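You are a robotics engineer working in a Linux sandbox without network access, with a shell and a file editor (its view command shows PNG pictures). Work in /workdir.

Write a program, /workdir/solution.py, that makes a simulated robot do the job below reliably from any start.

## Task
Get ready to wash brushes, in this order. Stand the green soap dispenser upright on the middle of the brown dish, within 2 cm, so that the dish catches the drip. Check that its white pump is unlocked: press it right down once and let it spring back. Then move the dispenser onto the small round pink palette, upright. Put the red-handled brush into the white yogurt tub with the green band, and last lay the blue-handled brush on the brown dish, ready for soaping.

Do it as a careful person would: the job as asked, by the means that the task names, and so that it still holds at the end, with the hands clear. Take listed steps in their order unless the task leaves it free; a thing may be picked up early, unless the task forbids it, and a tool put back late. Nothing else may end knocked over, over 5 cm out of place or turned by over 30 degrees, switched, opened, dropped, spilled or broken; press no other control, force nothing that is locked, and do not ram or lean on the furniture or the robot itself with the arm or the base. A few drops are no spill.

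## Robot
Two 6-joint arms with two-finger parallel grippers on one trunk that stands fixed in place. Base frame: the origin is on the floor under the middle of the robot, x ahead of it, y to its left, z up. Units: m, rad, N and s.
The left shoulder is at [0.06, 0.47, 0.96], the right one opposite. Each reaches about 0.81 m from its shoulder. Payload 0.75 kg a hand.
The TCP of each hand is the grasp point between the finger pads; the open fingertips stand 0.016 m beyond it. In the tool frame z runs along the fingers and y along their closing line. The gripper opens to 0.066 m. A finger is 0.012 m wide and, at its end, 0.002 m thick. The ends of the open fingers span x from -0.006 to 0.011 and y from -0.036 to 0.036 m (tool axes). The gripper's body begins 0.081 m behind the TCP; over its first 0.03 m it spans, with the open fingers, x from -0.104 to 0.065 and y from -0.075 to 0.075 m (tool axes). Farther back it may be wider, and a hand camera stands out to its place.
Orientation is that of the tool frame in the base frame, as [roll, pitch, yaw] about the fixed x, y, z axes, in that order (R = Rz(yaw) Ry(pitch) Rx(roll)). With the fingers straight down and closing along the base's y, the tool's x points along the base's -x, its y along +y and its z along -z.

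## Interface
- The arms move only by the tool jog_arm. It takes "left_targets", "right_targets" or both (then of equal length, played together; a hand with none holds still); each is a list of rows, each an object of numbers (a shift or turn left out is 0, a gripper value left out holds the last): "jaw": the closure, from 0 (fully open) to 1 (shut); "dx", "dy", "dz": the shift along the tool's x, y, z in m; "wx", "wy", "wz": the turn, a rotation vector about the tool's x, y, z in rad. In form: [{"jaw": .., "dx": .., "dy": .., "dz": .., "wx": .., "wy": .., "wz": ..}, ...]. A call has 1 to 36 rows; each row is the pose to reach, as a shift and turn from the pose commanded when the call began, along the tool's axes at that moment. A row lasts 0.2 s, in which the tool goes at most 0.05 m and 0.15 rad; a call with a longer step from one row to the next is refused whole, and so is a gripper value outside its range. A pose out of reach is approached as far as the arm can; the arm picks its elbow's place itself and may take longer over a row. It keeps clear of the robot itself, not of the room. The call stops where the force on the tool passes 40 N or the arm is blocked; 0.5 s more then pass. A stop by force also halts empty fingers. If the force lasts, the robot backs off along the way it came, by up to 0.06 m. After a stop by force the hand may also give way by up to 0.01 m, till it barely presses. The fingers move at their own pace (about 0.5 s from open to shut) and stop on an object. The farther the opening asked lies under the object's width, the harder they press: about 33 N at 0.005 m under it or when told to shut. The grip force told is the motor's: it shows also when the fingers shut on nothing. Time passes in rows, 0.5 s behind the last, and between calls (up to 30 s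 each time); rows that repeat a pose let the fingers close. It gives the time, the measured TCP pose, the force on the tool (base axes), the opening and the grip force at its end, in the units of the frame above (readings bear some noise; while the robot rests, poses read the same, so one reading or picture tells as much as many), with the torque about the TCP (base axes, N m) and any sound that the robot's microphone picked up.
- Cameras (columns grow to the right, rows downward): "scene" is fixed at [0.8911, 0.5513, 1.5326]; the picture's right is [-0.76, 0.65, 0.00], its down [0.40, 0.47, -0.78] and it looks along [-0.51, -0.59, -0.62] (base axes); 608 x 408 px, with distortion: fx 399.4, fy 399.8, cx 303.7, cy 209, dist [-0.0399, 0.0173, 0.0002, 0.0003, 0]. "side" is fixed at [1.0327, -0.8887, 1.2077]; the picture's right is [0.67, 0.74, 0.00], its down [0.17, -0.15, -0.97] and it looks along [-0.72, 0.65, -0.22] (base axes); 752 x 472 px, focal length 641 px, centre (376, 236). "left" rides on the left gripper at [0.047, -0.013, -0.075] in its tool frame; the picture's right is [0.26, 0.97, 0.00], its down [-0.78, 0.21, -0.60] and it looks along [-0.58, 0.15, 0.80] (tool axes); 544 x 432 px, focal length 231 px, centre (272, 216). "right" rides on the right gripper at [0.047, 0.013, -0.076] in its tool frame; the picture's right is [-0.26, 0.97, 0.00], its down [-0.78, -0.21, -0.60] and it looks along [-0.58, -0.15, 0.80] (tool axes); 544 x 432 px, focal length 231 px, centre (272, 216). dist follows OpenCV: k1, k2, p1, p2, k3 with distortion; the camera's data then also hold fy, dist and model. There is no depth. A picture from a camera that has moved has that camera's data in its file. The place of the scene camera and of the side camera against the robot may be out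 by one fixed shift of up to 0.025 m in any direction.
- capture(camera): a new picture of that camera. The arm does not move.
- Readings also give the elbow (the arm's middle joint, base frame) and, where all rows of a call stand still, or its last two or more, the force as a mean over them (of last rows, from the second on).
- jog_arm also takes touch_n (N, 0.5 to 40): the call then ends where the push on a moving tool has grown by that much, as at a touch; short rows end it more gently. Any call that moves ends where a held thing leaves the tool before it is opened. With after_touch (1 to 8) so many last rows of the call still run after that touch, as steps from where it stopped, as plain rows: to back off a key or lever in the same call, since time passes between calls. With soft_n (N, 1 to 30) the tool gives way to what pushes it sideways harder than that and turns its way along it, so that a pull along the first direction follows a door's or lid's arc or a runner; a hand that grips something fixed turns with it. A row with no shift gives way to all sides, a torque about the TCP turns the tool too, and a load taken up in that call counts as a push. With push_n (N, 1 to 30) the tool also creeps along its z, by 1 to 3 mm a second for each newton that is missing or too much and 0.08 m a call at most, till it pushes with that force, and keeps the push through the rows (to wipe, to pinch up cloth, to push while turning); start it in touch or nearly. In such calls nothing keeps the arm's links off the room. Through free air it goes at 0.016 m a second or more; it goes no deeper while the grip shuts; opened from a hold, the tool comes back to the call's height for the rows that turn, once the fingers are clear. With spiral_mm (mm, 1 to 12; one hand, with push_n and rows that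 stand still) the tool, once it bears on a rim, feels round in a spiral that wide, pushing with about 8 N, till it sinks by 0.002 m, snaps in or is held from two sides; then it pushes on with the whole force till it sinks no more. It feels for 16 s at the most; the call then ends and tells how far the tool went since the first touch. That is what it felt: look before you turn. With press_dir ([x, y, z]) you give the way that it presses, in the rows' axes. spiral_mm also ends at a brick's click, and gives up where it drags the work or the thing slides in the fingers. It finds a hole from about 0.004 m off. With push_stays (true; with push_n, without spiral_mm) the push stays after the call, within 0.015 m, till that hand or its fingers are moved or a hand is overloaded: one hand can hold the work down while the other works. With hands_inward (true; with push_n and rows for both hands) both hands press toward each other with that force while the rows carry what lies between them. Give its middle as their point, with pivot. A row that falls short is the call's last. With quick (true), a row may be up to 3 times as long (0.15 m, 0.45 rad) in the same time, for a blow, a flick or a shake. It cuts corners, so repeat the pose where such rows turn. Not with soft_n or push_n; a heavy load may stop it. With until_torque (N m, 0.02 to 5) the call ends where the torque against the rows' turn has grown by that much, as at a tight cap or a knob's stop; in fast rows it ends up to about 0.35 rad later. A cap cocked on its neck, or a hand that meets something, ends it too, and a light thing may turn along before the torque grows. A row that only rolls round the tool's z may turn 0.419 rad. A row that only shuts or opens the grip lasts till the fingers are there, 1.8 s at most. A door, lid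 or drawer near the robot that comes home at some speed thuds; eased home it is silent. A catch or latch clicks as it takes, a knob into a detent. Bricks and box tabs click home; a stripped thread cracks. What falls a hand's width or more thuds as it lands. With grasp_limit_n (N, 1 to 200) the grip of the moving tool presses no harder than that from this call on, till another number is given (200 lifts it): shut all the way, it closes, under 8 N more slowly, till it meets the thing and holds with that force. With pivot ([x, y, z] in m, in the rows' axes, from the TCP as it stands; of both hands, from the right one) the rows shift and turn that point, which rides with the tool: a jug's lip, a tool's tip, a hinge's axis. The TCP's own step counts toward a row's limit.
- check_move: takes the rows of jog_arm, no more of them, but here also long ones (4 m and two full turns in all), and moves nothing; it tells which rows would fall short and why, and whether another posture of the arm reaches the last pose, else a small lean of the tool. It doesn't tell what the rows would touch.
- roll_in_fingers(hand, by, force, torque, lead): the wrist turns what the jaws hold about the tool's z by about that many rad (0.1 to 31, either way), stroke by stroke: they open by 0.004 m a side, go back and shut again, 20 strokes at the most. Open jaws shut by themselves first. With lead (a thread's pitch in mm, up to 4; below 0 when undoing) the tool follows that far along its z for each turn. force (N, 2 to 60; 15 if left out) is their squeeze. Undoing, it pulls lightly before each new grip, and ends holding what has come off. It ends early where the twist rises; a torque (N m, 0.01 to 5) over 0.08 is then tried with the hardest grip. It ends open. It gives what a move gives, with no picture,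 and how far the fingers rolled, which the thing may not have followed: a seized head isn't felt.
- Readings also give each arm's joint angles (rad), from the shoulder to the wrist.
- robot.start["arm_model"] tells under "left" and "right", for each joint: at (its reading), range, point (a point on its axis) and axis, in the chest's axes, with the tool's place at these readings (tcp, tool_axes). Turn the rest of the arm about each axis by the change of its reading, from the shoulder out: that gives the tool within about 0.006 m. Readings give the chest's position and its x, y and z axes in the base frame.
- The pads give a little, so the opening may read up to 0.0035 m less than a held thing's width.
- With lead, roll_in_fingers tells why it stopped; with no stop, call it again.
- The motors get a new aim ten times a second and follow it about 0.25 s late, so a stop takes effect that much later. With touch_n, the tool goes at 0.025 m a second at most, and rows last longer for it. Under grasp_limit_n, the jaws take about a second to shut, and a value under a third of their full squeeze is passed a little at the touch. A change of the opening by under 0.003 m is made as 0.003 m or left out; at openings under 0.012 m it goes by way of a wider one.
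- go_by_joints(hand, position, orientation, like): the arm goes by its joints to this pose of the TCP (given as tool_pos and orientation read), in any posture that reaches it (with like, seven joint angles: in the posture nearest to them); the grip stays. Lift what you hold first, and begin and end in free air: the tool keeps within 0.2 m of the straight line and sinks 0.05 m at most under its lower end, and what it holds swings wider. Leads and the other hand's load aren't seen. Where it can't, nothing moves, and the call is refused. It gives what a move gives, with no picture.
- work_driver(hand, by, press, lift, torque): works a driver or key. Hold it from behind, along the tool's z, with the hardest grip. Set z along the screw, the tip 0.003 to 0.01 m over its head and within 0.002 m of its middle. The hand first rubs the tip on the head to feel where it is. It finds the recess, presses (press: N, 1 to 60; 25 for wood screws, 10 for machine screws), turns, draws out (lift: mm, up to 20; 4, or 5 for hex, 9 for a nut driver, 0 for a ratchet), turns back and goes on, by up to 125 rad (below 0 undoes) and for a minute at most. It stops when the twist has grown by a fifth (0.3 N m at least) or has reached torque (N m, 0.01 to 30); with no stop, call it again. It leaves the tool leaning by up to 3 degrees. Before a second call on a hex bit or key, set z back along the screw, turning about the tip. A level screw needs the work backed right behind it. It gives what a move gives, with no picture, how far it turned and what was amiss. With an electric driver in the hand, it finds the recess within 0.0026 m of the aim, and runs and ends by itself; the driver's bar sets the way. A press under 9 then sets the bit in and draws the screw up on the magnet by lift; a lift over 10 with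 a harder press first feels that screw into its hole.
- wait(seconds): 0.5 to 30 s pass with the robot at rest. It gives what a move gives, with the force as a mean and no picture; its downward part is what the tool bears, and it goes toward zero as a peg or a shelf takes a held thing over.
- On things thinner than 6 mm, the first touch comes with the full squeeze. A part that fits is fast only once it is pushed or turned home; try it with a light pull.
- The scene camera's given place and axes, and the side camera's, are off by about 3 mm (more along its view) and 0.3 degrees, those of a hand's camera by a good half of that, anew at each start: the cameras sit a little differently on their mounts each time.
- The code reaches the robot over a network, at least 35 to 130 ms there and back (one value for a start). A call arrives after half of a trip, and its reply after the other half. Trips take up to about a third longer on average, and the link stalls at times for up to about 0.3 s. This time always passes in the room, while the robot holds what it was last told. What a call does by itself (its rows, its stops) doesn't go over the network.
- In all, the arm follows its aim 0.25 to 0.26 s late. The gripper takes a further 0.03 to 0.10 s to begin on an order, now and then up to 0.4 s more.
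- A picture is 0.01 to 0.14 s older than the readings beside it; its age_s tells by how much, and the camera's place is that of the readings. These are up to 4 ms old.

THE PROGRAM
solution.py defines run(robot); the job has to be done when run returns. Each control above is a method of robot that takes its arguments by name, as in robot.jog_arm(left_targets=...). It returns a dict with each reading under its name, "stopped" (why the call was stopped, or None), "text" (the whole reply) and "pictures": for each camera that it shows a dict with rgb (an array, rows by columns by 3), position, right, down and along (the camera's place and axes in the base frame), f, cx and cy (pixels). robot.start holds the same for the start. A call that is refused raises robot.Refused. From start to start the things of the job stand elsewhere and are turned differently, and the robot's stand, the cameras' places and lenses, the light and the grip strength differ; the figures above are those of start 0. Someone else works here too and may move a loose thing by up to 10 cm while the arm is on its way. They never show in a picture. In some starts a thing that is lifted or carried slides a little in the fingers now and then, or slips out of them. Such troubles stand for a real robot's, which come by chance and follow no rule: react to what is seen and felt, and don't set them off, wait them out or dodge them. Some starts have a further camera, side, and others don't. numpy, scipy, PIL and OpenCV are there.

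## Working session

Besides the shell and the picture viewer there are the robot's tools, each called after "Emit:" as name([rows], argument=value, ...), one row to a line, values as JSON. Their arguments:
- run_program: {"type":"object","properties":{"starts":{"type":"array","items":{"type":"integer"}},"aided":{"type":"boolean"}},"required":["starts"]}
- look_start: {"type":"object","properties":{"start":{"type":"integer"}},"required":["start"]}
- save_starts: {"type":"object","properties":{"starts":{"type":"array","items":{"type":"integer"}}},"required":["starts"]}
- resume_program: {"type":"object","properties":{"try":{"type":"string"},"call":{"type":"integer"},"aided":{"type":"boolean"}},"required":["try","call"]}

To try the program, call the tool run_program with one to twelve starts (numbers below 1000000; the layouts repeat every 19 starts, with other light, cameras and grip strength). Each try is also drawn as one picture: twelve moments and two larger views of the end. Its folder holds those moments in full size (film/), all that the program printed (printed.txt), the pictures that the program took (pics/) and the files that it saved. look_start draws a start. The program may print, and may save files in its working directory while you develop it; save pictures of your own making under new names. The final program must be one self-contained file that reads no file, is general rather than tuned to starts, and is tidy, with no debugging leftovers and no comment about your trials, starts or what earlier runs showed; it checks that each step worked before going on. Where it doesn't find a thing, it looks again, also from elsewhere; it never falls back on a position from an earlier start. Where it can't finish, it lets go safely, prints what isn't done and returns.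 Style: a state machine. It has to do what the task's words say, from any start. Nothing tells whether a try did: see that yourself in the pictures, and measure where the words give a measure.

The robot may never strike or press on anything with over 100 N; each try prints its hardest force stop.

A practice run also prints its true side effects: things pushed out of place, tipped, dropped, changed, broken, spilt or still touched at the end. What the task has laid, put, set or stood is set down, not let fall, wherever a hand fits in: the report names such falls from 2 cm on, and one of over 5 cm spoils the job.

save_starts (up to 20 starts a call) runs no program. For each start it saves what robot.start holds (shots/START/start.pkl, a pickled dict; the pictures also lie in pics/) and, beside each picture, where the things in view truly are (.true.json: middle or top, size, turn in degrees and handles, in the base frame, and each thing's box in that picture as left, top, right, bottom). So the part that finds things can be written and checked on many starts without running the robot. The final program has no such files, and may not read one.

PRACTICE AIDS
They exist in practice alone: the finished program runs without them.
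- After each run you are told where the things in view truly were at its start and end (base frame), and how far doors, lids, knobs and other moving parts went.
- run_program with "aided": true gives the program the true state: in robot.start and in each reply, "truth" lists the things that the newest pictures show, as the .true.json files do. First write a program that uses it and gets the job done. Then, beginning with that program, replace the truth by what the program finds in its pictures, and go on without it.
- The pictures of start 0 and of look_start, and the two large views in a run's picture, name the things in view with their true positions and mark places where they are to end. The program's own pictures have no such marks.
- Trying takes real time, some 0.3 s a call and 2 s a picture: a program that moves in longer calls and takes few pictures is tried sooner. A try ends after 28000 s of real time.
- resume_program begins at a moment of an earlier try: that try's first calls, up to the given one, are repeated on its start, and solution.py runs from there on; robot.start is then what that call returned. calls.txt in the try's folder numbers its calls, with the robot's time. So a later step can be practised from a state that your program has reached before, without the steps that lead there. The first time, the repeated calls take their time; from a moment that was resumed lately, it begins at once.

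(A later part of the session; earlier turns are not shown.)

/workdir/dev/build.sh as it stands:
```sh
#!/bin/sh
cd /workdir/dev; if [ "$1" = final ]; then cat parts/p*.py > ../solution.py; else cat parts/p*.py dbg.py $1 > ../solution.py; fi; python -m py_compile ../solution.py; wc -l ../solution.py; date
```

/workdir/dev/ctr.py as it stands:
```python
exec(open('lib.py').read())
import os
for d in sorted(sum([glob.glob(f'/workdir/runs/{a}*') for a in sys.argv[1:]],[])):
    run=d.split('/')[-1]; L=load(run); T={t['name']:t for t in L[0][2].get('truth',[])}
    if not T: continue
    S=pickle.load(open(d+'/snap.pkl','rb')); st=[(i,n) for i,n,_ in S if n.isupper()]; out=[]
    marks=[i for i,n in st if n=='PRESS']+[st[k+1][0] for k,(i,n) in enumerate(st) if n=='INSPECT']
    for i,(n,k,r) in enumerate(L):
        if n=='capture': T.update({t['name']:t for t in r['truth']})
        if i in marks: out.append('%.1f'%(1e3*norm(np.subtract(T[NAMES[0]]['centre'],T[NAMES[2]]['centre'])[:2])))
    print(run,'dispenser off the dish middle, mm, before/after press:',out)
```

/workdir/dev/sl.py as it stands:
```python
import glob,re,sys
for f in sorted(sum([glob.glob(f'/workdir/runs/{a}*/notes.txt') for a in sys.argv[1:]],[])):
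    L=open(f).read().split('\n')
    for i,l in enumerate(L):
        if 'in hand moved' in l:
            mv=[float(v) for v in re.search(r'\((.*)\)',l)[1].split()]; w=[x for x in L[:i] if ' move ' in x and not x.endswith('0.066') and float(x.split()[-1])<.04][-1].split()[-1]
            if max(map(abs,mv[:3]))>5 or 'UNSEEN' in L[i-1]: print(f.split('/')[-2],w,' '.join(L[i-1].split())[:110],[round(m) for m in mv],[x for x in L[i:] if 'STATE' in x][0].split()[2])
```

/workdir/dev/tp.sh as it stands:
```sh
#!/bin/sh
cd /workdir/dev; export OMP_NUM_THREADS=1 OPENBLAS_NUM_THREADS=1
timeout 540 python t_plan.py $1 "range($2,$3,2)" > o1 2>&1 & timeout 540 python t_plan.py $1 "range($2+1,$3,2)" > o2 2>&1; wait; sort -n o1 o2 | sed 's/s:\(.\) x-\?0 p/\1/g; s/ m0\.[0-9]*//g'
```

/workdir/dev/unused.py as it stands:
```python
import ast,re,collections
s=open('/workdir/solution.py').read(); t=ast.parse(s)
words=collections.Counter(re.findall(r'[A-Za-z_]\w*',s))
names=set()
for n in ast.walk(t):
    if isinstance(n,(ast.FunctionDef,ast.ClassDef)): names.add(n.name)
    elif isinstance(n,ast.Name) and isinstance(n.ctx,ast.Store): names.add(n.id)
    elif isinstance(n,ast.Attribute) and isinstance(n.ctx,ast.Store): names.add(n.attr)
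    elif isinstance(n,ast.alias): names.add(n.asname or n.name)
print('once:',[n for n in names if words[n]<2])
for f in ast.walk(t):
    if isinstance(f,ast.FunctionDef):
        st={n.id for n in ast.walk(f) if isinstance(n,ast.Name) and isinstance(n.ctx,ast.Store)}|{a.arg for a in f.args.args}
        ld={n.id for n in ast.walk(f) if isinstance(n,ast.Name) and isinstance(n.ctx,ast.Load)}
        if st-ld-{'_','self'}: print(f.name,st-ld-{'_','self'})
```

```bash
cd /workdir/dev; export OMP_NUM_THREADS=1; cp -r parts parts_v8; python sm.py 030 | grep "^0" | cut -c1-130; python sl.py 030; python ctr.py 030 | cut -d' ' -f10- | tr '\n' ' '; for s in 122 124 129; do grep -B4 "has moved" ../runs/030_start$s/notes.txt | grep -v " move " | cut -c1-140; done; ./tp.sh 0 0 19 | cut -c1-170
```

```text
030_start121 Rtcas|Lpi|Rtcas|Ltcas|Ltcas|k wall=444,227MB so0.71 yo0.75 br0.84 pi0.68 re0.69 bl1.02
030_start122 Rtcas|Lpi|Rtcas|LtR?Ltcas|Ltcas|k wall=451,233MB so0.63 yo0.77 br0.88 pi0.69 re0.86 bl0.96
030_start123 Rtcas|Lpi|Rtcas|Ltcas|Ltcas|k wall=436,230MB so0.68 yo0.59 br0.80 pi0.88 re0.77 bl0.90
030_start124 Rtcas|Lpi|Rtcas|LtR?Ltcas|Ltcas|k wall=474,228MB so0.62 yo0.64 br0.93 pi0.79 re0.84 bl0.96
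030_start125 Rtcas|Lpi|Rtcas|Ltcas|Rtcas|k wall=434,226MB so0.75 yo0.56 br0.82 pi0.70 re0.84 bl0.74
030_start126 Rtcas|Rpi|Rtcas|LtcasLtcas|Rtcas|k wall=541,229MB so0.68 yo0.73 br0.82 pi0.80 re0.76 bl1.01
030_start127 Rtcas|Rpi|Rtcas|Ltcas|LtcasLtcas|k wall=493,237MB so0.79 yo0.89 br0.93 pi0.69 re0.82 bl0.95
030_start128 Ltcas|Lpi|Ltcas|Ltcas|Ltcas|k wall=461,232MB so0.68 yo0.87 br0.89 pi0.79 re0.79 bl0.83
030_start129 Rtcas|Rpi|Rtcas|Ltcas|LtR?Ltcas|k wall=473,229MB so0.69 yo0.77 br0.87 pi0.64 re0.84 bl0.82
030_start130 Rtcas|Lpi|Rtcas|Ltcas|Ltcas|k wall=426,234MB so0.62 yo0.87 br0.84 pi0.71 re0.82 bl0.97
030_start131 Rtcas|Rpi|Rtcas|Ltcas|LtLtcas|k wall=462,237MB so0.71 yo0.80 br0.78 pi0.75 re0.82 bl0.92
030_start132 Rtcas|Rpi|Ltcacas|Ltcas|Ltcas|k wall=419,231MB so0.78 yo0.84 br0.84 pi0.72 re0.81 bl0.96
030_start131 0.0125 132 find red brush 0.82 (627.3 165.8 1022.3) yaw 52 tilt 78.6 err (3.3 1.8 -1.7) tyaw 48.0 ttilt 79 [7, -13, -5, -120, -50, -46] SET_DOWN
030_start132 0.0122 127 find red brush 0.93 (639.7 186.4 1010.0) yaw -87 tilt 90.8 err (1.7 2.4 -2.0) tyaw -85.0 ttilt 88 [6, 0, -1, 5, -18, 16] SET_DOWN
['1.0', '1.0'] ['1.0', '1.0'] ['4.5', '4.5'] ['1.0', '1.0'] ['0.0', '0.0'] ['1.0', '1.0'] ['1.0', '1.0'] ['3.6', '3.6'] ['1.0', '1.0'] ['0.0', '0.0'] ['1.0', '1.0'] ['2.2', '2.2'] 120     TRUE wash brush [0.509, 0.192, 0.786] -73.0 0 [0.78, 0.792] None
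121   find red brush 1.05  (505.5 193.9 786.0) yaw -73 tilt 0.0 err (-3.5 1.9 0.0) tyaw -73.0 ttilt 0
121 PRINT Setback: the red brush has moved.
117     TRUE wash brush [0.407, 0.316, 0.786] 109.0 0 [0.78, 0.792] None
118   find red brush 1.11  (403.2 314.5 786.0) yaw 110 tilt 0.0 err (-3.8 -1.5 0.0) tyaw 109.0 ttilt 0
118 PRINT Setback: the red brush has moved.
149     TRUE glaze brush [0.426, 0.195, 0.786] 93.0 0 [0.78, 0.792] None
150   find blue brush 1.09  (424.5 192.8 786.0) yaw 93 tilt 0.0 err (-1.5 -2.2 0.0) tyaw 93.0 ttilt 0
150 PRINT Setback: the blue brush has moved.
0 30s s:R x1180 p20>20 h48 | P:R p20 | s:R x1180 p20>20 h46 | r:L x28 p78>78 h31 | r:L x-67 p78>-11 h152 | b:L x28 p78>78 h13 | b:R x35 p56>56 h49
1 10s s:R x1180 p10>10 h47 | P:R p20 | s:R x1180 p10>10 h47 | r:L x-73 p78>30 h151 | b:R x-97 p56>56 h159
2 4s s:R x1170 p20>20 h48 | P:R p30 | s:R x1180 p20>20 h47 | r:L x-70 p90>0 h151 | b:R x-93 p66>66 h49
3 28s s:R x1170 p20>20 h48 | P:R p30 | s:R x1170 p20>20 h48 | r:L x-67 p78>-11 h151 | b:L x-18 p78>78 h12 | b:R x35 p56>56 h101
4 12s s:R x1090 p10>10 h47 | P:R p30 | s:R x1160 p20>20 h47 | r:L x25 p90>90 h34 | r:L x-67 p78>-11 h152 | b:L x-93 p66>66 h51
5 10s s:R x1160 p10>10 h46 | P:L p30 | r:L x-70 p90>-0 h150 | b:L x3 p78>78 h11 | b:L x35 p56>56 h49
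6 9s s:R x1180 p20>20 h48 | P:R p30 | s:R x1180 p20>20 h46 | r:L x-67 p78>-11 h151 | b:L x-97 p56>56 h52
7 10s s:R x1170 p10>10 h47 | P:L p30 | s:R x1170 p10>10 h47 | r:L x-70 p90>27 h150 | b:L x-93 p66>66 h52
8 5s s:R x1170 p20>20 h47 | P:L p30 | s:R x1170 p20>20 h46 | r:L x-70 p90>-0 h151 | b:L x-18 p78>78 h48
9 6s s:R x1180 p20>20 h48 | P:R p30 | s:R x1180 p20>20 h47 | r:L x-73 p78>11 h151 | b:L x-90 p78>78 h50
10 20s s:R x1180 p10>10 h47 | P:L p20 | s:R x1180 p10>10 h47 | r:L x25 p90>90 h12 | r:L x-67 p78>-11 h150 | b:L x-93 p66>66 h52
11 10s s:R x1160 p10>10 h46 | P:R p30 | s:R x1170 p20>20 h48 | r:L x-35 p90>15 h147 | b:R x-90 p78>78 h49
12 35s s:R x1170 p20>20 h48 | P:R p30 | s:R x1170 p20>20 h47 | r:L x30 p56>56 h13 | r:L x-67 p78>-11 h151 | b:R x-90 p78>78 h52
13 9s s:R x1180 p20>20 h48 | P:R p20 | r:L x-92 p56>50 h151 | b:L x-3 p78>78 h15 | b:L x-97 p56>56 h68
14 7s s:L x1060 p10>10 h45 | P:L p30 | s:L x1000 p42>42 h48 | r:L x-73 p78>30 h153 | b:L x-90 p78>78 h50
15 12s s:R x1160 p10>10 h46 | P:R p30 | s:R x1170 p20>20 h47 | r:L x-70 p90>0 h152 | b:L x6 p66>66 h47
16 4s s:R x1160 p20>20 h47 | P:R p30 | s:R x1170 p20>20 h47 | r:L x-73 p78>30 h152 | b:L x6 p66>66 h47
17 4s s:R x1170 p20>20 h47 | P:R p30 | r:L x-70 p90>0 h150 | b:L x-76 p66>66 h51
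18 6s s:R x1090 p20>20 h47 | P:R p30 | s:R x1160 p20>20 h47 | r:L x-75 p56>13 h152 | b:L x-93 p66>66 h51
```

```bash
cd /workdir/dev; ./build.sh final; cp ../solution.py final_031.py; awk 'length>120' ../solution.py | wc -l; grep -n -i "truth\|open(\|pickle\|debug\|TODO\|start [0-9]\|trial" ../solution.py; python unused.py; python -m pyflakes ../solution.py 2>&1 | head -3; tail -c 80 ../solution.py
```

```text
1889 ../solution.py
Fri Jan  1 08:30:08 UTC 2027
0
once: ['set_down', 'calibrate', 'check', 'choose', 'recover', 'give_up', 'aim', 'inspect']
aspect {'view'}
width_at {'point'}
python3.13: No module named pyflakes
(arm, arm.rest)
        return State.END


def run(robot):
    Job(robot).run()
```

Emit:
run_program(starts=[133,134,135,136,137,138,139,140,141,142,143,144])

```text
start 133: the program ran to its end; ended at 373 s after 215 calls; force stops 0; side effects: none; picture: runs/031_start133/film.png
truly, at the start (base frame, m): soap dispenser middle [0.551, -0.283, 0.848], turned 90.0 degrees; glazed dish middle [0.603, -0.036, 0.793], turned -38.0 degrees; soap dispenser pump middle [0.551, -0.293, 0.938], slid to -0.0 (shut 0.0, open 0.013); round palette middle [0.396, -0.176, 0.786], turned -74.0 degrees; wash brush middle [0.462, 0.273, 0.786], turned 91.0 degrees; yogurt tub middle [0.569, 0.213, 0.844], turned 1.0 degrees; glaze brush middle [0.396, 0.159, 0.786], turned 105.0 degrees
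truly, at the end (base frame, m): soap dispenser middle [0.397, -0.176, 0.861], turned 104.0 degrees; glazed dish middle [0.603, -0.036, 0.793], turned -38.0 degrees; soap dispenser pump middle [0.399, -0.185, 0.95], slid to -0.0 (shut 0.0, open 0.013); round palette middle [0.396, -0.176, 0.786], turned -74.0 degrees; wash brush middle [0.58, 0.197, 0.871], turned 116.0 degrees; yogurt tub middle [0.569, 0.213, 0.844], turned 1.0 degrees; glaze brush middle [0.603, -0.036, 0.811], turned 45.0 degrees; string spool middle [0.36, 0.45, 0.818], turned 90.0 degrees; twine offcut middle [0.46, 0.454, 0.782]; card set middle [0.64, 0.388, 0.819], turned 108.0 degrees; card set middle [0.645, 0.386, 0.822], turned 120.0 degrees
truly, parts that move: soap dispenser pump slides from 0 (shut) to 13 (open) mm: -0 at the start, -0 to 13 on the way, -0 at the end; stickered laptop lid turns from 0 (shut) to 135 (open) degrees: 107 at the start, 107 to 107 on the way, 107 at the end
Done: stand the dispenser on the dish.
Done: press the pump and let it spring back.
Done: stand the dispenser on the palette.
Done: put the red brush into the tub.
Done: lay the blue brush on the dish.

start 134: the program ran to its end; ended at 273 s after 169 calls; force stops 0; side effects: none; picture: runs/031_start134/film.png
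truly, at the start (base frame, m): soap dispenser middle [0.538, -0.275, 0.848], turned 90.0 degrees; glazed dish middle [0.616, -0.027, 0.793], turned -104.0 degrees; soap dispenser pump middle [0.538, -0.285, 0.938], slid to -0.0 (shut 0.0, open 0.013); round palette middle [0.463, -0.106, 0.786], turned 168.0 degrees; wash brush middle [0.45, 0.271, 0.786], turned -60.0 degrees; yogurt tub middle [0.615, 0.201, 0.844], turned 21.0 degrees; glaze brush middle [0.331, 0.099, 0.786], turned 85.0 degrees
truly, at the end (base frame, m): soap dispenser middle [0.463, -0.105, 0.861], turned 90.0 degrees; glazed dish middle [0.616, -0.027, 0.793], turned -104.0 degrees; soap dispenser pump middle [0.463, -0.115, 0.95], slid to -0.0 (shut 0.0, open 0.013); round palette middle [0.463, -0.106, 0.786], turned 168.0 degrees; wash brush middle [0.606, 0.226, 0.878], turned -67.0 degrees; yogurt tub middle [0.615, 0.201, 0.844], turned 21.0 degrees; glaze brush middle [0.617, -0.026, 0.811], turned 70.0 degrees; string spool middle [0.36, 0.45, 0.818], turned 90.0 degrees; twine offcut middle [0.46, 0.454, 0.782]; card set middle [0.64, 0.388, 0.819], turned 108.0 degrees; card set middle [0.645, 0.386, 0.822], turned 120.0 degrees; card set middle [0.649, 0.387, 0.825], turned 112.0 degrees; card set middle [0.655, 0.382, 0.828], turned 117.0 degrees; card set middle [0.638, 0.393, 0.816], turned 116.0 degrees; paperback book middle [0.643, 0.364, 0.797], turned 110.0 degrees
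truly, parts that move: soap dispenser pump slides from 0 (shut) to 13 (open) mm: -0 at the start, -0 to 13 on the way, -0 at the end; stickered laptop lid turns from 0 (shut) to 135 (open) degrees: 107 at the start, 107 to 107 on the way, 107 at the end
Done: stand the dispenser on the dish.
Done: press the pump and let it spring back.
Done: stand the dispenser on the palette.
Done: put the red brush into the tub.
Done: lay the blue brush on the dish.

start 135: the program ran to its end; ended at 269 s after 167 calls; force stops 0; side effects: none; picture: runs/031_start135/film.png
truly, at the start (base frame, m): soap dispenser middle [0.574, -0.322, 0.848], turned 90.0 degrees; glazed dish middle [0.591, -0.112, 0.793], turned 96.0 degrees; soap dispenser pump middle [0.574, -0.332, 0.938], slid to -0.0 (shut 0.0, open 0.013); round palette middle [0.405, -0.243, 0.786], turned 27.0 degrees; wash brush middle [0.474, 0.263, 0.786], turned -175.0 degrees; yogurt tub middle [0.628, 0.094, 0.844], turned 48.0 degrees; glaze brush middle [0.393, 0.1, 0.786], turned 74.0 degrees
truly, at the end (base frame, m): soap dispenser middle [0.405, -0.242, 0.861], turned 90.0 degrees; glazed dish middle [0.591, -0.112, 0.793], turned 96.0 degrees; soap dispenser pump middle [0.405, -0.252, 0.95], slid to -0.0 (shut 0.0, open 0.013); round palette middle [0.405, -0.243, 0.786], turned 27.0 degrees; wash brush middle [0.647, 0.113, 0.878], turned -134.0 degrees; yogurt tub middle [0.629, 0.093, 0.844], turned 48.0 degrees; glaze brush middle [0.591, -0.114, 0.811], turned 30.0 degrees; string spool middle [0.41, 0.4, 0.818], turned 90.0 degrees; twine offcut middle [0.51, 0.404, 0.782]
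truly, parts that move: soap dispenser pump slides from 0 (shut) to 13 (open) mm: -0 at the start, -0 to 13 on the way, -0 at the end; stickered laptop lid turns from 0 (shut) to 135 (open) degrees: 107 at the start, 107 to 107 on the way, 107 at the end
Done: stand the dispenser on the dish.
Done: press the pump and let it spring back.
Done: stand the dispenser on the palette.
Done: put the red brush into the tub.
Done: lay the blue brush on the dish.

start 136: the program ran to its end; ended at 434 s after 241 calls; force stops 0; side effects: none; picture: runs/031_start136/film.png
truly, at the start (base frame, m): soap dispenser middle [0.507, -0.294, 0.848], turned 90.0 degrees; glazed dish middle [0.61, -0.093, 0.793], turned -52.0 degrees; soap dispenser pump middle [0.507, -0.304, 0.938], slid to -0.0 (shut 0.0, open 0.013); round palette middle [0.376, -0.183, 0.786], turned 47.0 degrees; wash brush middle [0.545, 0.247, 0.786], turned -175.0 degrees; yogurt tub middle [0.645, 0.103, 0.844], turned -175.0 degrees; glaze brush middle [0.37, 0.25, 0.786], turned -115.0 degrees
truly, at the end (base frame, m): soap dispenser middle [0.374, -0.181, 0.861], turned 93.0 degrees; glazed dish middle [0.61, -0.093, 0.793], turned -52.0 degrees; soap dispenser pump middle [0.375, -0.191, 0.95], slid to -0.0 (shut 0.0, open 0.013); round palette middle [0.376, -0.183, 0.786], turned 47.0 degrees; wash brush middle [0.644, 0.128, 0.877], turned -90.0 degrees; yogurt tub middle [0.645, 0.103, 0.844], turned -175.0 degrees; glaze brush middle [0.611, -0.091, 0.811], turned -135.0 degrees; string spool middle [0.36, 0.45, 0.818], turned 90.0 degrees; twine offcut middle [0.46, 0.454, 0.782]; card set middle [0.64, 0.388, 0.819], turned 108.0 degrees; card set middle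 [0.645, 0.386, 0.822], turned 120.0 degrees; card set middle [0.649, 0.387, 0.825], turned 112.0 degrees; card set middle [0.655, 0.382, 0.828], turned 117.0 degrees; card set middle [0.638, 0.393, 0.816], turned 116.0 degrees; paperback book middle [0.643, 0.364, 0.797], turned 110.0 degrees
truly, parts that move: soap dispenser pump slides from 0 (shut) to 13 (open) mm: -0 at the start, -0 to 13 on the way, -0 at the end; stickered laptop lid turns from 0 (shut) to 135 (open) degrees: 107 at the start, 107 to 107 on the way, 107 at the end
Done: stand the dispenser on the dish.
Done: press the pump and let it spring back.
Done: stand the dispenser on the palette.
Done: put the red brush into the tub.
Done: lay the blue brush on the dish.

start 137: the program ran to its end; ended at 291 s after 189 calls; force stops 0; side effects: none; picture: runs/031_start137/film.png
truly, at the start (base frame, m): soap dispenser middle [0.672, -0.128, 0.848], turned 90.0 degrees; glazed dish middle [0.519, -0.017, 0.793], turned -93.0 degrees; soap dispenser pump middle [0.672, -0.138, 0.938], slid to -0.0 (shut 0.0, open 0.013); round palette middle [0.531, -0.188, 0.786], turned 15.0 degrees; wash brush middle [0.468, 0.243, 0.786], turned 96.0 degrees; yogurt tub middle [0.568, 0.133, 0.844], turned 88.0 degrees; glaze brush middle [0.423, 0.026, 0.786], turned -90.0 degrees; string spool middle [0.36, 0.45, 0.818], turned 90.0 degrees
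truly, at the end (base frame, m): soap dispenser middle [0.53, -0.186, 0.861], turned 90.0 degrees; glazed dish middle [0.519, -0.017, 0.793], turned -93.0 degrees; soap dispenser pump middle [0.53, -0.196, 0.95], slid to -0.0 (shut 0.0, open 0.013); round palette middle [0.531, -0.188, 0.786], turned 15.0 degrees; wash brush middle [0.568, 0.109, 0.877], turned 90.0 degrees; yogurt tub middle [0.569, 0.133, 0.844], turned 87.0 degrees; glaze brush middle [0.522, -0.018, 0.811], turned -45.0 degrees; string spool middle [0.36, 0.45, 0.818], turned 90.0 degrees; twine offcut middle [0.46, 0.454, 0.782]; card set middle [0.64, 0.388, 0.819], turned 108.0 degrees; card set middle [0.645, 0.386, 0.822], turned 120.0 degrees; card set middle [0.649, 0.387, 0.825], turned 112.0 degrees; card set middle [0.655, 0.382, 0.828], turned 117.0 degrees
truly, parts that move: soap dispenser pump slides from 0 (shut) to 13 (open) mm: -0 at the start, -0 to 13 on the way, -0 at the end; stickered laptop lid turns from 0 (shut) to 135 (open) degrees: 107 at the start, 107 to 107 on the way, 107 at the end
Done: stand the dispenser on the dish.
Done: press the pump and let it spring back.
Done: stand the dispenser on the palette.
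Done: put the red brush into the tub.
Done: lay the blue brush on the dish.

start 138: the program ran to its end; ended at 311 s after 194 calls; force stops 0; side effects: none; picture: runs/031_start138/film.png
truly, at the start (base frame, m): soap dispenser middle [0.64, -0.223, 0.848], turned 90.0 degrees; glazed dish middle [0.597, 0.041, 0.793], turned 9.0 degrees; soap dispenser pump middle [0.64, -0.233, 0.938], slid to -0.0 (shut 0.0, open 0.013); round palette middle [0.431, -0.13, 0.786], turned 159.0 degrees; wash brush middle [0.422, 0.333, 0.786], turned -8.0 degrees; yogurt tub middle [0.597, 0.21, 0.844], turned 92.0 degrees; glaze brush middle [0.358, 0.143, 0.786], turned 122.0 degrees
truly, at the end (base frame, m): soap dispenser middle [0.431, -0.129, 0.861], turned 121.0 degrees; glazed dish middle [0.597, 0.041, 0.793], turned 9.0 degrees; soap dispenser pump middle [0.436, -0.138, 0.95], slid to -0.0 (shut 0.0, open 0.013); round palette middle [0.431, -0.13, 0.786], turned 159.0 degrees; wash brush middle [0.574, 0.202, 0.878], turned 23.0 degrees; yogurt tub middle [0.597, 0.21, 0.844], turned 92.0 degrees; glaze brush middle [0.599, 0.041, 0.811], turned -15.0 degrees; string spool middle [0.36, 0.5, 0.818], turned 90.0 degrees
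truly, parts that move: soap dispenser pump slides from 0 (shut) to 13 (open) mm: -0 at the start, -0 to 13 on the way, -0 at the end; stickered laptop lid turns from 0 (shut) to 135 (open) degrees: 107 at the start, 107 to 107 on the way, 107 at the end
Done: stand the dispenser on the dish.
Done: press the pump and let it spring back.
Done: stand the dispenser on the palette.
Done: put the red brush into the tub.
Done: lay the blue brush on the dish.

start 139: the program ran to its end; ended at 294 s after 170 calls; force stops 0; side effects: none; picture: runs/031_start139/film.png
truly, at the start (base frame, m): soap dispenser middle [0.478, -0.219, 0.848], turned 90.0 degrees; glazed dish middle [0.605, -0.046, 0.793], turned 19.0 degrees; soap dispenser pump middle [0.478, -0.229, 0.938], slid to -0.0 (shut 0.0, open 0.013); round palette middle [0.364, -0.216, 0.786], turned -98.0 degrees; wash brush middle [0.474, 0.157, 0.786], turned 88.0 degrees; yogurt tub middle [0.643, 0.163, 0.844], turned 91.0 degrees; glaze brush middle [0.331, 0.194, 0.786], turned -108.0 degrees
truly, at the end (base frame, m): soap dispenser middle [0.365, -0.217, 0.861], turned 104.0 degrees; glazed dish middle [0.605, -0.046, 0.793], turned 19.0 degrees; soap dispenser pump middle [0.368, -0.226, 0.95], slid to -0.0 (shut 0.0, open 0.013); round palette middle [0.364, -0.217, 0.786], turned -98.0 degrees; wash brush middle [0.643, 0.138, 0.878], turned 92.0 degrees; yogurt tub middle [0.643, 0.165, 0.844], turned 91.0 degrees; glaze brush middle [0.606, -0.045, 0.811], turned -48.0 degrees; string spool middle [0.36, 0.45, 0.818], turned 90.0 degrees; twine offcut middle [0.46, 0.454, 0.782]; card set middle [0.64, 0.388, 0.819], turned 108.0 degrees; card set middle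 [0.645, 0.386, 0.822], turned 120.0 degrees
truly, parts that move: soap dispenser pump slides from 0 (shut) to 13 (open) mm: -0 at the start, -0 to 13 on the way, -0 at the end; stickered laptop lid turns from 0 (shut) to 135 (open) degrees: 107 at the start, 107 to 107 on the way, 107 at the end
Done: stand the dispenser on the dish.
Done: press the pump and let it spring back.
Done: stand the dispenser on the palette.
Done: put the red brush into the tub.
Done: lay the blue brush on the dish.

start 140: the program ran to its end; ended at 266 s after 168 calls; force stops 0; side effects: none; picture: runs/031_start140/film.png
truly, at the start (base frame, m): soap dispenser middle [0.56, -0.147, 0.848], turned 90.0 degrees; glazed dish middle [0.571, 0.02, 0.793], turned 12.0 degrees; soap dispenser pump middle [0.56, -0.157, 0.938], slid to -0.0 (shut 0.0, open 0.013); round palette middle [0.446, -0.199, 0.786], turned -100.0 degrees; wash brush middle [0.439, 0.251, 0.786], turned 84.0 degrees; yogurt tub middle [0.612, 0.206, 0.844], turned 44.0 degrees; glaze brush middle [0.349, 0.251, 0.786], turned -107.0 degrees
truly, at the end (base frame, m): soap dispenser middle [0.446, -0.198, 0.861], turned 105.0 degrees; glazed dish middle [0.571, 0.02, 0.793], turned 12.0 degrees; soap dispenser pump middle [0.448, -0.207, 0.95], slid to -0.0 (shut 0.0, open 0.013); round palette middle [0.446, -0.199, 0.786], turned -100.0 degrees; wash brush middle [0.631, 0.206, 0.871], turned 179.0 degrees; yogurt tub middle [0.612, 0.206, 0.844], turned 44.0 degrees; glaze brush middle [0.571, 0.02, 0.811], turned -47.0 degrees; string spool middle [0.36, 0.5, 0.818], turned 90.0 degrees
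truly, parts that move: soap dispenser pump slides from 0 (shut) to 13 (open) mm: -0 at the start, -0 to 13 on the way, -0 at the end; stickered laptop lid turns from 0 (shut) to 135 (open) degrees: 107 at the start, 107 to 107 on the way, 107 at the end
Done: stand the dispenser on the dish.
Done: press the pump and let it spring back.
Done: stand the dispenser on the palette.
Done: put the red brush into the tub.
Done: lay the blue brush on the dish.

start 141: the program ran to its end; ended at 265 s after 169 calls; force stops 0; side effects: none; picture: runs/031_start141/film.png
truly, at the start (base frame, m): soap dispenser middle [0.531, -0.179, 0.848], turned 90.0 degrees; glazed dish middle [0.424, 0.045, 0.793], turned 2.0 degrees; soap dispenser pump middle [0.531, -0.189, 0.938], slid to -0.0 (shut 0.0, open 0.013); round palette middle [0.384, -0.182, 0.786], turned 132.0 degrees; wash brush middle [0.475, 0.249, 0.786], turned -73.0 degrees; yogurt tub middle [0.624, 0.197, 0.844], turned 157.0 degrees; glaze brush middle [0.377, 0.231, 0.786], turned -88.0 degrees
truly, at the end (base frame, m): soap dispenser middle [0.385, -0.182, 0.861], turned 105.0 degrees; glazed dish middle [0.424, 0.045, 0.793], turned 2.0 degrees; soap dispenser pump middle [0.387, -0.192, 0.95], slid to -0.0 (shut 0.0, open 0.013); round palette middle [0.384, -0.182, 0.786], turned 132.0 degrees; wash brush middle [0.613, 0.221, 0.879], turned -67.0 degrees; yogurt tub middle [0.624, 0.197, 0.844], turned 157.0 degrees; glaze brush middle [0.425, 0.046, 0.811], turned -89.0 degrees; string spool middle [0.36, 0.5, 0.818], turned 90.0 degrees
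truly, parts that move: soap dispenser pump slides from 0 (shut) to 13 (open) mm: -0 at the start, -0 to 13 on the way, -0 at the end; stickered laptop lid turns from 0 (shut) to 135 (open) degrees: 107 at the start, 107 to 107 on the way, 107 at the end
Done: stand the dispenser on the dish.
Done: press the pump and let it spring back.
Done: stand the dispenser on the palette.
Done: put the red brush into the tub.
Done: lay the blue brush on the dish.

start 142: the program ran to its end; ended at 269 s after 166 calls; force stops 0; side effects: none; picture: runs/031_start142/film.png
truly, at the start (base frame, m): soap dispenser middle [0.515, -0.184, 0.848], turned 90.0 degrees; glazed dish middle [0.465, -0.016, 0.793], turned 91.0 degrees; soap dispenser pump middle [0.515, -0.194, 0.938], slid to -0.0 (shut 0.0, open 0.013); round palette middle [0.391, -0.213, 0.786], turned 4.0 degrees; wash brush middle [0.498, 0.24, 0.786], turned -84.0 degrees; yogurt tub middle [0.611, 0.118, 0.844], turned 14.0 degrees; glaze brush middle [0.358, 0.194, 0.786], turned 125.0 degrees
truly, at the end (base frame, m): soap dispenser middle [0.39, -0.212, 0.861], turned 105.0 degrees; glazed dish middle [0.465, -0.016, 0.793], turned 91.0 degrees; soap dispenser pump middle [0.393, -0.222, 0.95], slid to -0.0 (shut 0.0, open 0.013); round palette middle [0.391, -0.213, 0.786], turned 4.0 degrees; wash brush middle [0.613, 0.142, 0.878], turned -89.0 degrees; yogurt tub middle [0.612, 0.117, 0.844], turned 14.0 degrees; glaze brush middle [0.465, -0.017, 0.811], turned -26.0 degrees; string spool middle [0.36, 0.45, 0.818], turned 90.0 degrees; twine offcut middle [0.46, 0.454, 0.782]; card set middle [0.64, 0.388, 0.819], turned 108.0 degrees; card set middle [0.645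, 0.386, 0.822], turned 120.0 degrees; card set middle [0.649, 0.387, 0.825], turned 112.0 degrees; card set middle [0.655, 0.382, 0.828], turned 117.0 degrees; paperback book middle [0.643, 0.364, 0.797], turned 110.0 degrees
truly, parts that move: soap dispenser pump slides from 0 (shut) to 13 (open) mm: -0 at the start, -0 to 13 on the way, -0 at the end; stickered laptop lid turns from 0 (shut) to 135 (open) degrees: 107 at the start, 107 to 107 on the way, 107 at the end
Done: stand the dispenser on the dish.
Done: press the pump and let it spring back.
Done: stand the dispenser on the palette.
Done: put the red brush into the tub.
Done: lay the blue brush on the dish.

start 143: the program ran to its end; ended at 329 s after 201 calls; force stops 0; side effects: none; picture: runs/031_start143/film.png
truly, at the start (base frame, m): soap dispenser middle [0.452, -0.18, 0.848], turned 90.0 degrees; glazed dish middle [0.589, 0.004, 0.793], turned -157.0 degrees; soap dispenser pump middle [0.452, -0.19, 0.938], slid to -0.0 (shut 0.0, open 0.013); round palette middle [0.351, -0.018, 0.786], turned 144.0 degrees; wash brush middle [0.458, 0.255, 0.786], turned 108.0 degrees; yogurt tub middle [0.598, 0.233, 0.844], turned 166.0 degrees; glaze brush middle [0.332, 0.253, 0.786], turned -100.0 degrees
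truly, at the end (base frame, m): soap dispenser middle [0.349, -0.015, 0.861], turned 102.0 degrees; glazed dish middle [0.589, 0.004, 0.793], turned -157.0 degrees; soap dispenser pump middle [0.351, -0.025, 0.95], slid to -0.0 (shut 0.0, open 0.013); round palette middle [0.351, -0.018, 0.786], turned 144.0 degrees; wash brush middle [0.608, 0.21, 0.878], turned 112.0 degrees; yogurt tub middle [0.598, 0.233, 0.844], turned 166.0 degrees; glaze brush middle [0.589, 0.003, 0.811], turned -41.0 degrees; string spool middle [0.36, 0.5, 0.818], turned 90.0 degrees
truly, parts that move: soap dispenser pump slides from 0 (shut) to 13 (open) mm: -0 at the start, -0 to 13 on the way, -0 at the end; stickered laptop lid turns from 0 (shut) to 135 (open) degrees: 107 at the start, 107 to 107 on the way, 107 at the end
Done: stand the dispenser on the dish.
Done: press the pump and let it spring back.
Done: stand the dispenser on the palette.
Done: put the red brush into the tub.
Done: lay the blue brush on the dish.

start 144: the program ran to its end; ended at 259 s after 170 calls; force stops 0; side effects: none; picture: runs/031_start144/film.png
truly, at the start (base frame, m): soap dispenser middle [0.621, -0.06, 0.848], turned 90.0 degrees; glazed dish middle [0.485, -0.01, 0.793], turned -1.0 degrees; soap dispenser pump middle [0.621, -0.07, 0.938], slid to -0.0 (shut 0.0, open 0.013); round palette middle [0.516, -0.183, 0.786], turned 76.0 degrees; wash brush middle [0.481, 0.258, 0.786], turned 114.0 degrees; yogurt tub middle [0.631, 0.186, 0.844], turned -4.0 degrees; glaze brush middle [0.366, 0.105, 0.786], turned 80.0 degrees; string spool middle [0.36, 0.45, 0.818], turned 90.0 degrees
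truly, at the end (base frame, m): soap dispenser middle [0.515, -0.183, 0.86], turned 81.0 degrees; glazed dish middle [0.485, -0.01, 0.793], turned -1.0 degrees; soap dispenser pump middle [0.514, -0.192, 0.95], slid to -0.0 (shut 0.0, open 0.013); round palette middle [0.516, -0.183, 0.786], turned 76.0 degrees; wash brush middle [0.66, 0.187, 0.876], turned -177.0 degrees; yogurt tub middle [0.632, 0.186, 0.844], turned -4.0 degrees; glaze brush middle [0.485, -0.008, 0.811], turned 50.0 degrees; string spool middle [0.36, 0.45, 0.818], turned 90.0 degrees; twine offcut middle [0.46, 0.454, 0.782]; card set middle [0.64, 0.388, 0.819], turned 108.0 degrees; card set middle [0.645, 0.386, 0.822], turned 120.0 degrees; card set middle [0.649, 0.387, 0.825], turned 112.0 degrees; card set middle [0.655, 0.382, 0.828], turned 117.0 degrees; card set middle [0.638, 0.393, 0.816], turned 116.0 degrees; paperback book middle [0.643, 0.364, 0.797], turned 110.0 degrees
truly, parts that move: soap dispenser pump slides from 0 (shut) to 13 (open) mm: -0 at the start, -0 to 13 on the way, -0 at the end; stickered laptop lid turns from 0 (shut) to 135 (open) degrees: 107 at the start, 107 to 107 on the way, 107 at the end
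Done: stand the dispenser on the dish.
Done: press the pump and let it spring back.
Done: stand the dispenser on the palette.
Done: put the red brush into the tub.
Done: lay the blue brush on the dish.
```

```bash
cd /workdir && cmp solution.py dev/final_031.py && echo same; ls runs | tail -15; ls runs/031_start144; wc -l solution.py; cat runs/031_start144/printed.txt
```

```text
same
030_start130
030_start131
030_start132
031_start133
031_start134
031_start135
031_start136
031_start137
031_start138
031_start139
031_start140
031_start141
031_start142
031_start143
031_start144
calls.txt
film
film.png
pics
printed.txt
solution.py
1889 solution.py
Done: stand the dispenser on the dish.
Done: press the pump and let it spring back.
Done: stand the dispenser on the palette.
Done: put the red brush into the tub.
Done: lay the blue brush on the dish.
```

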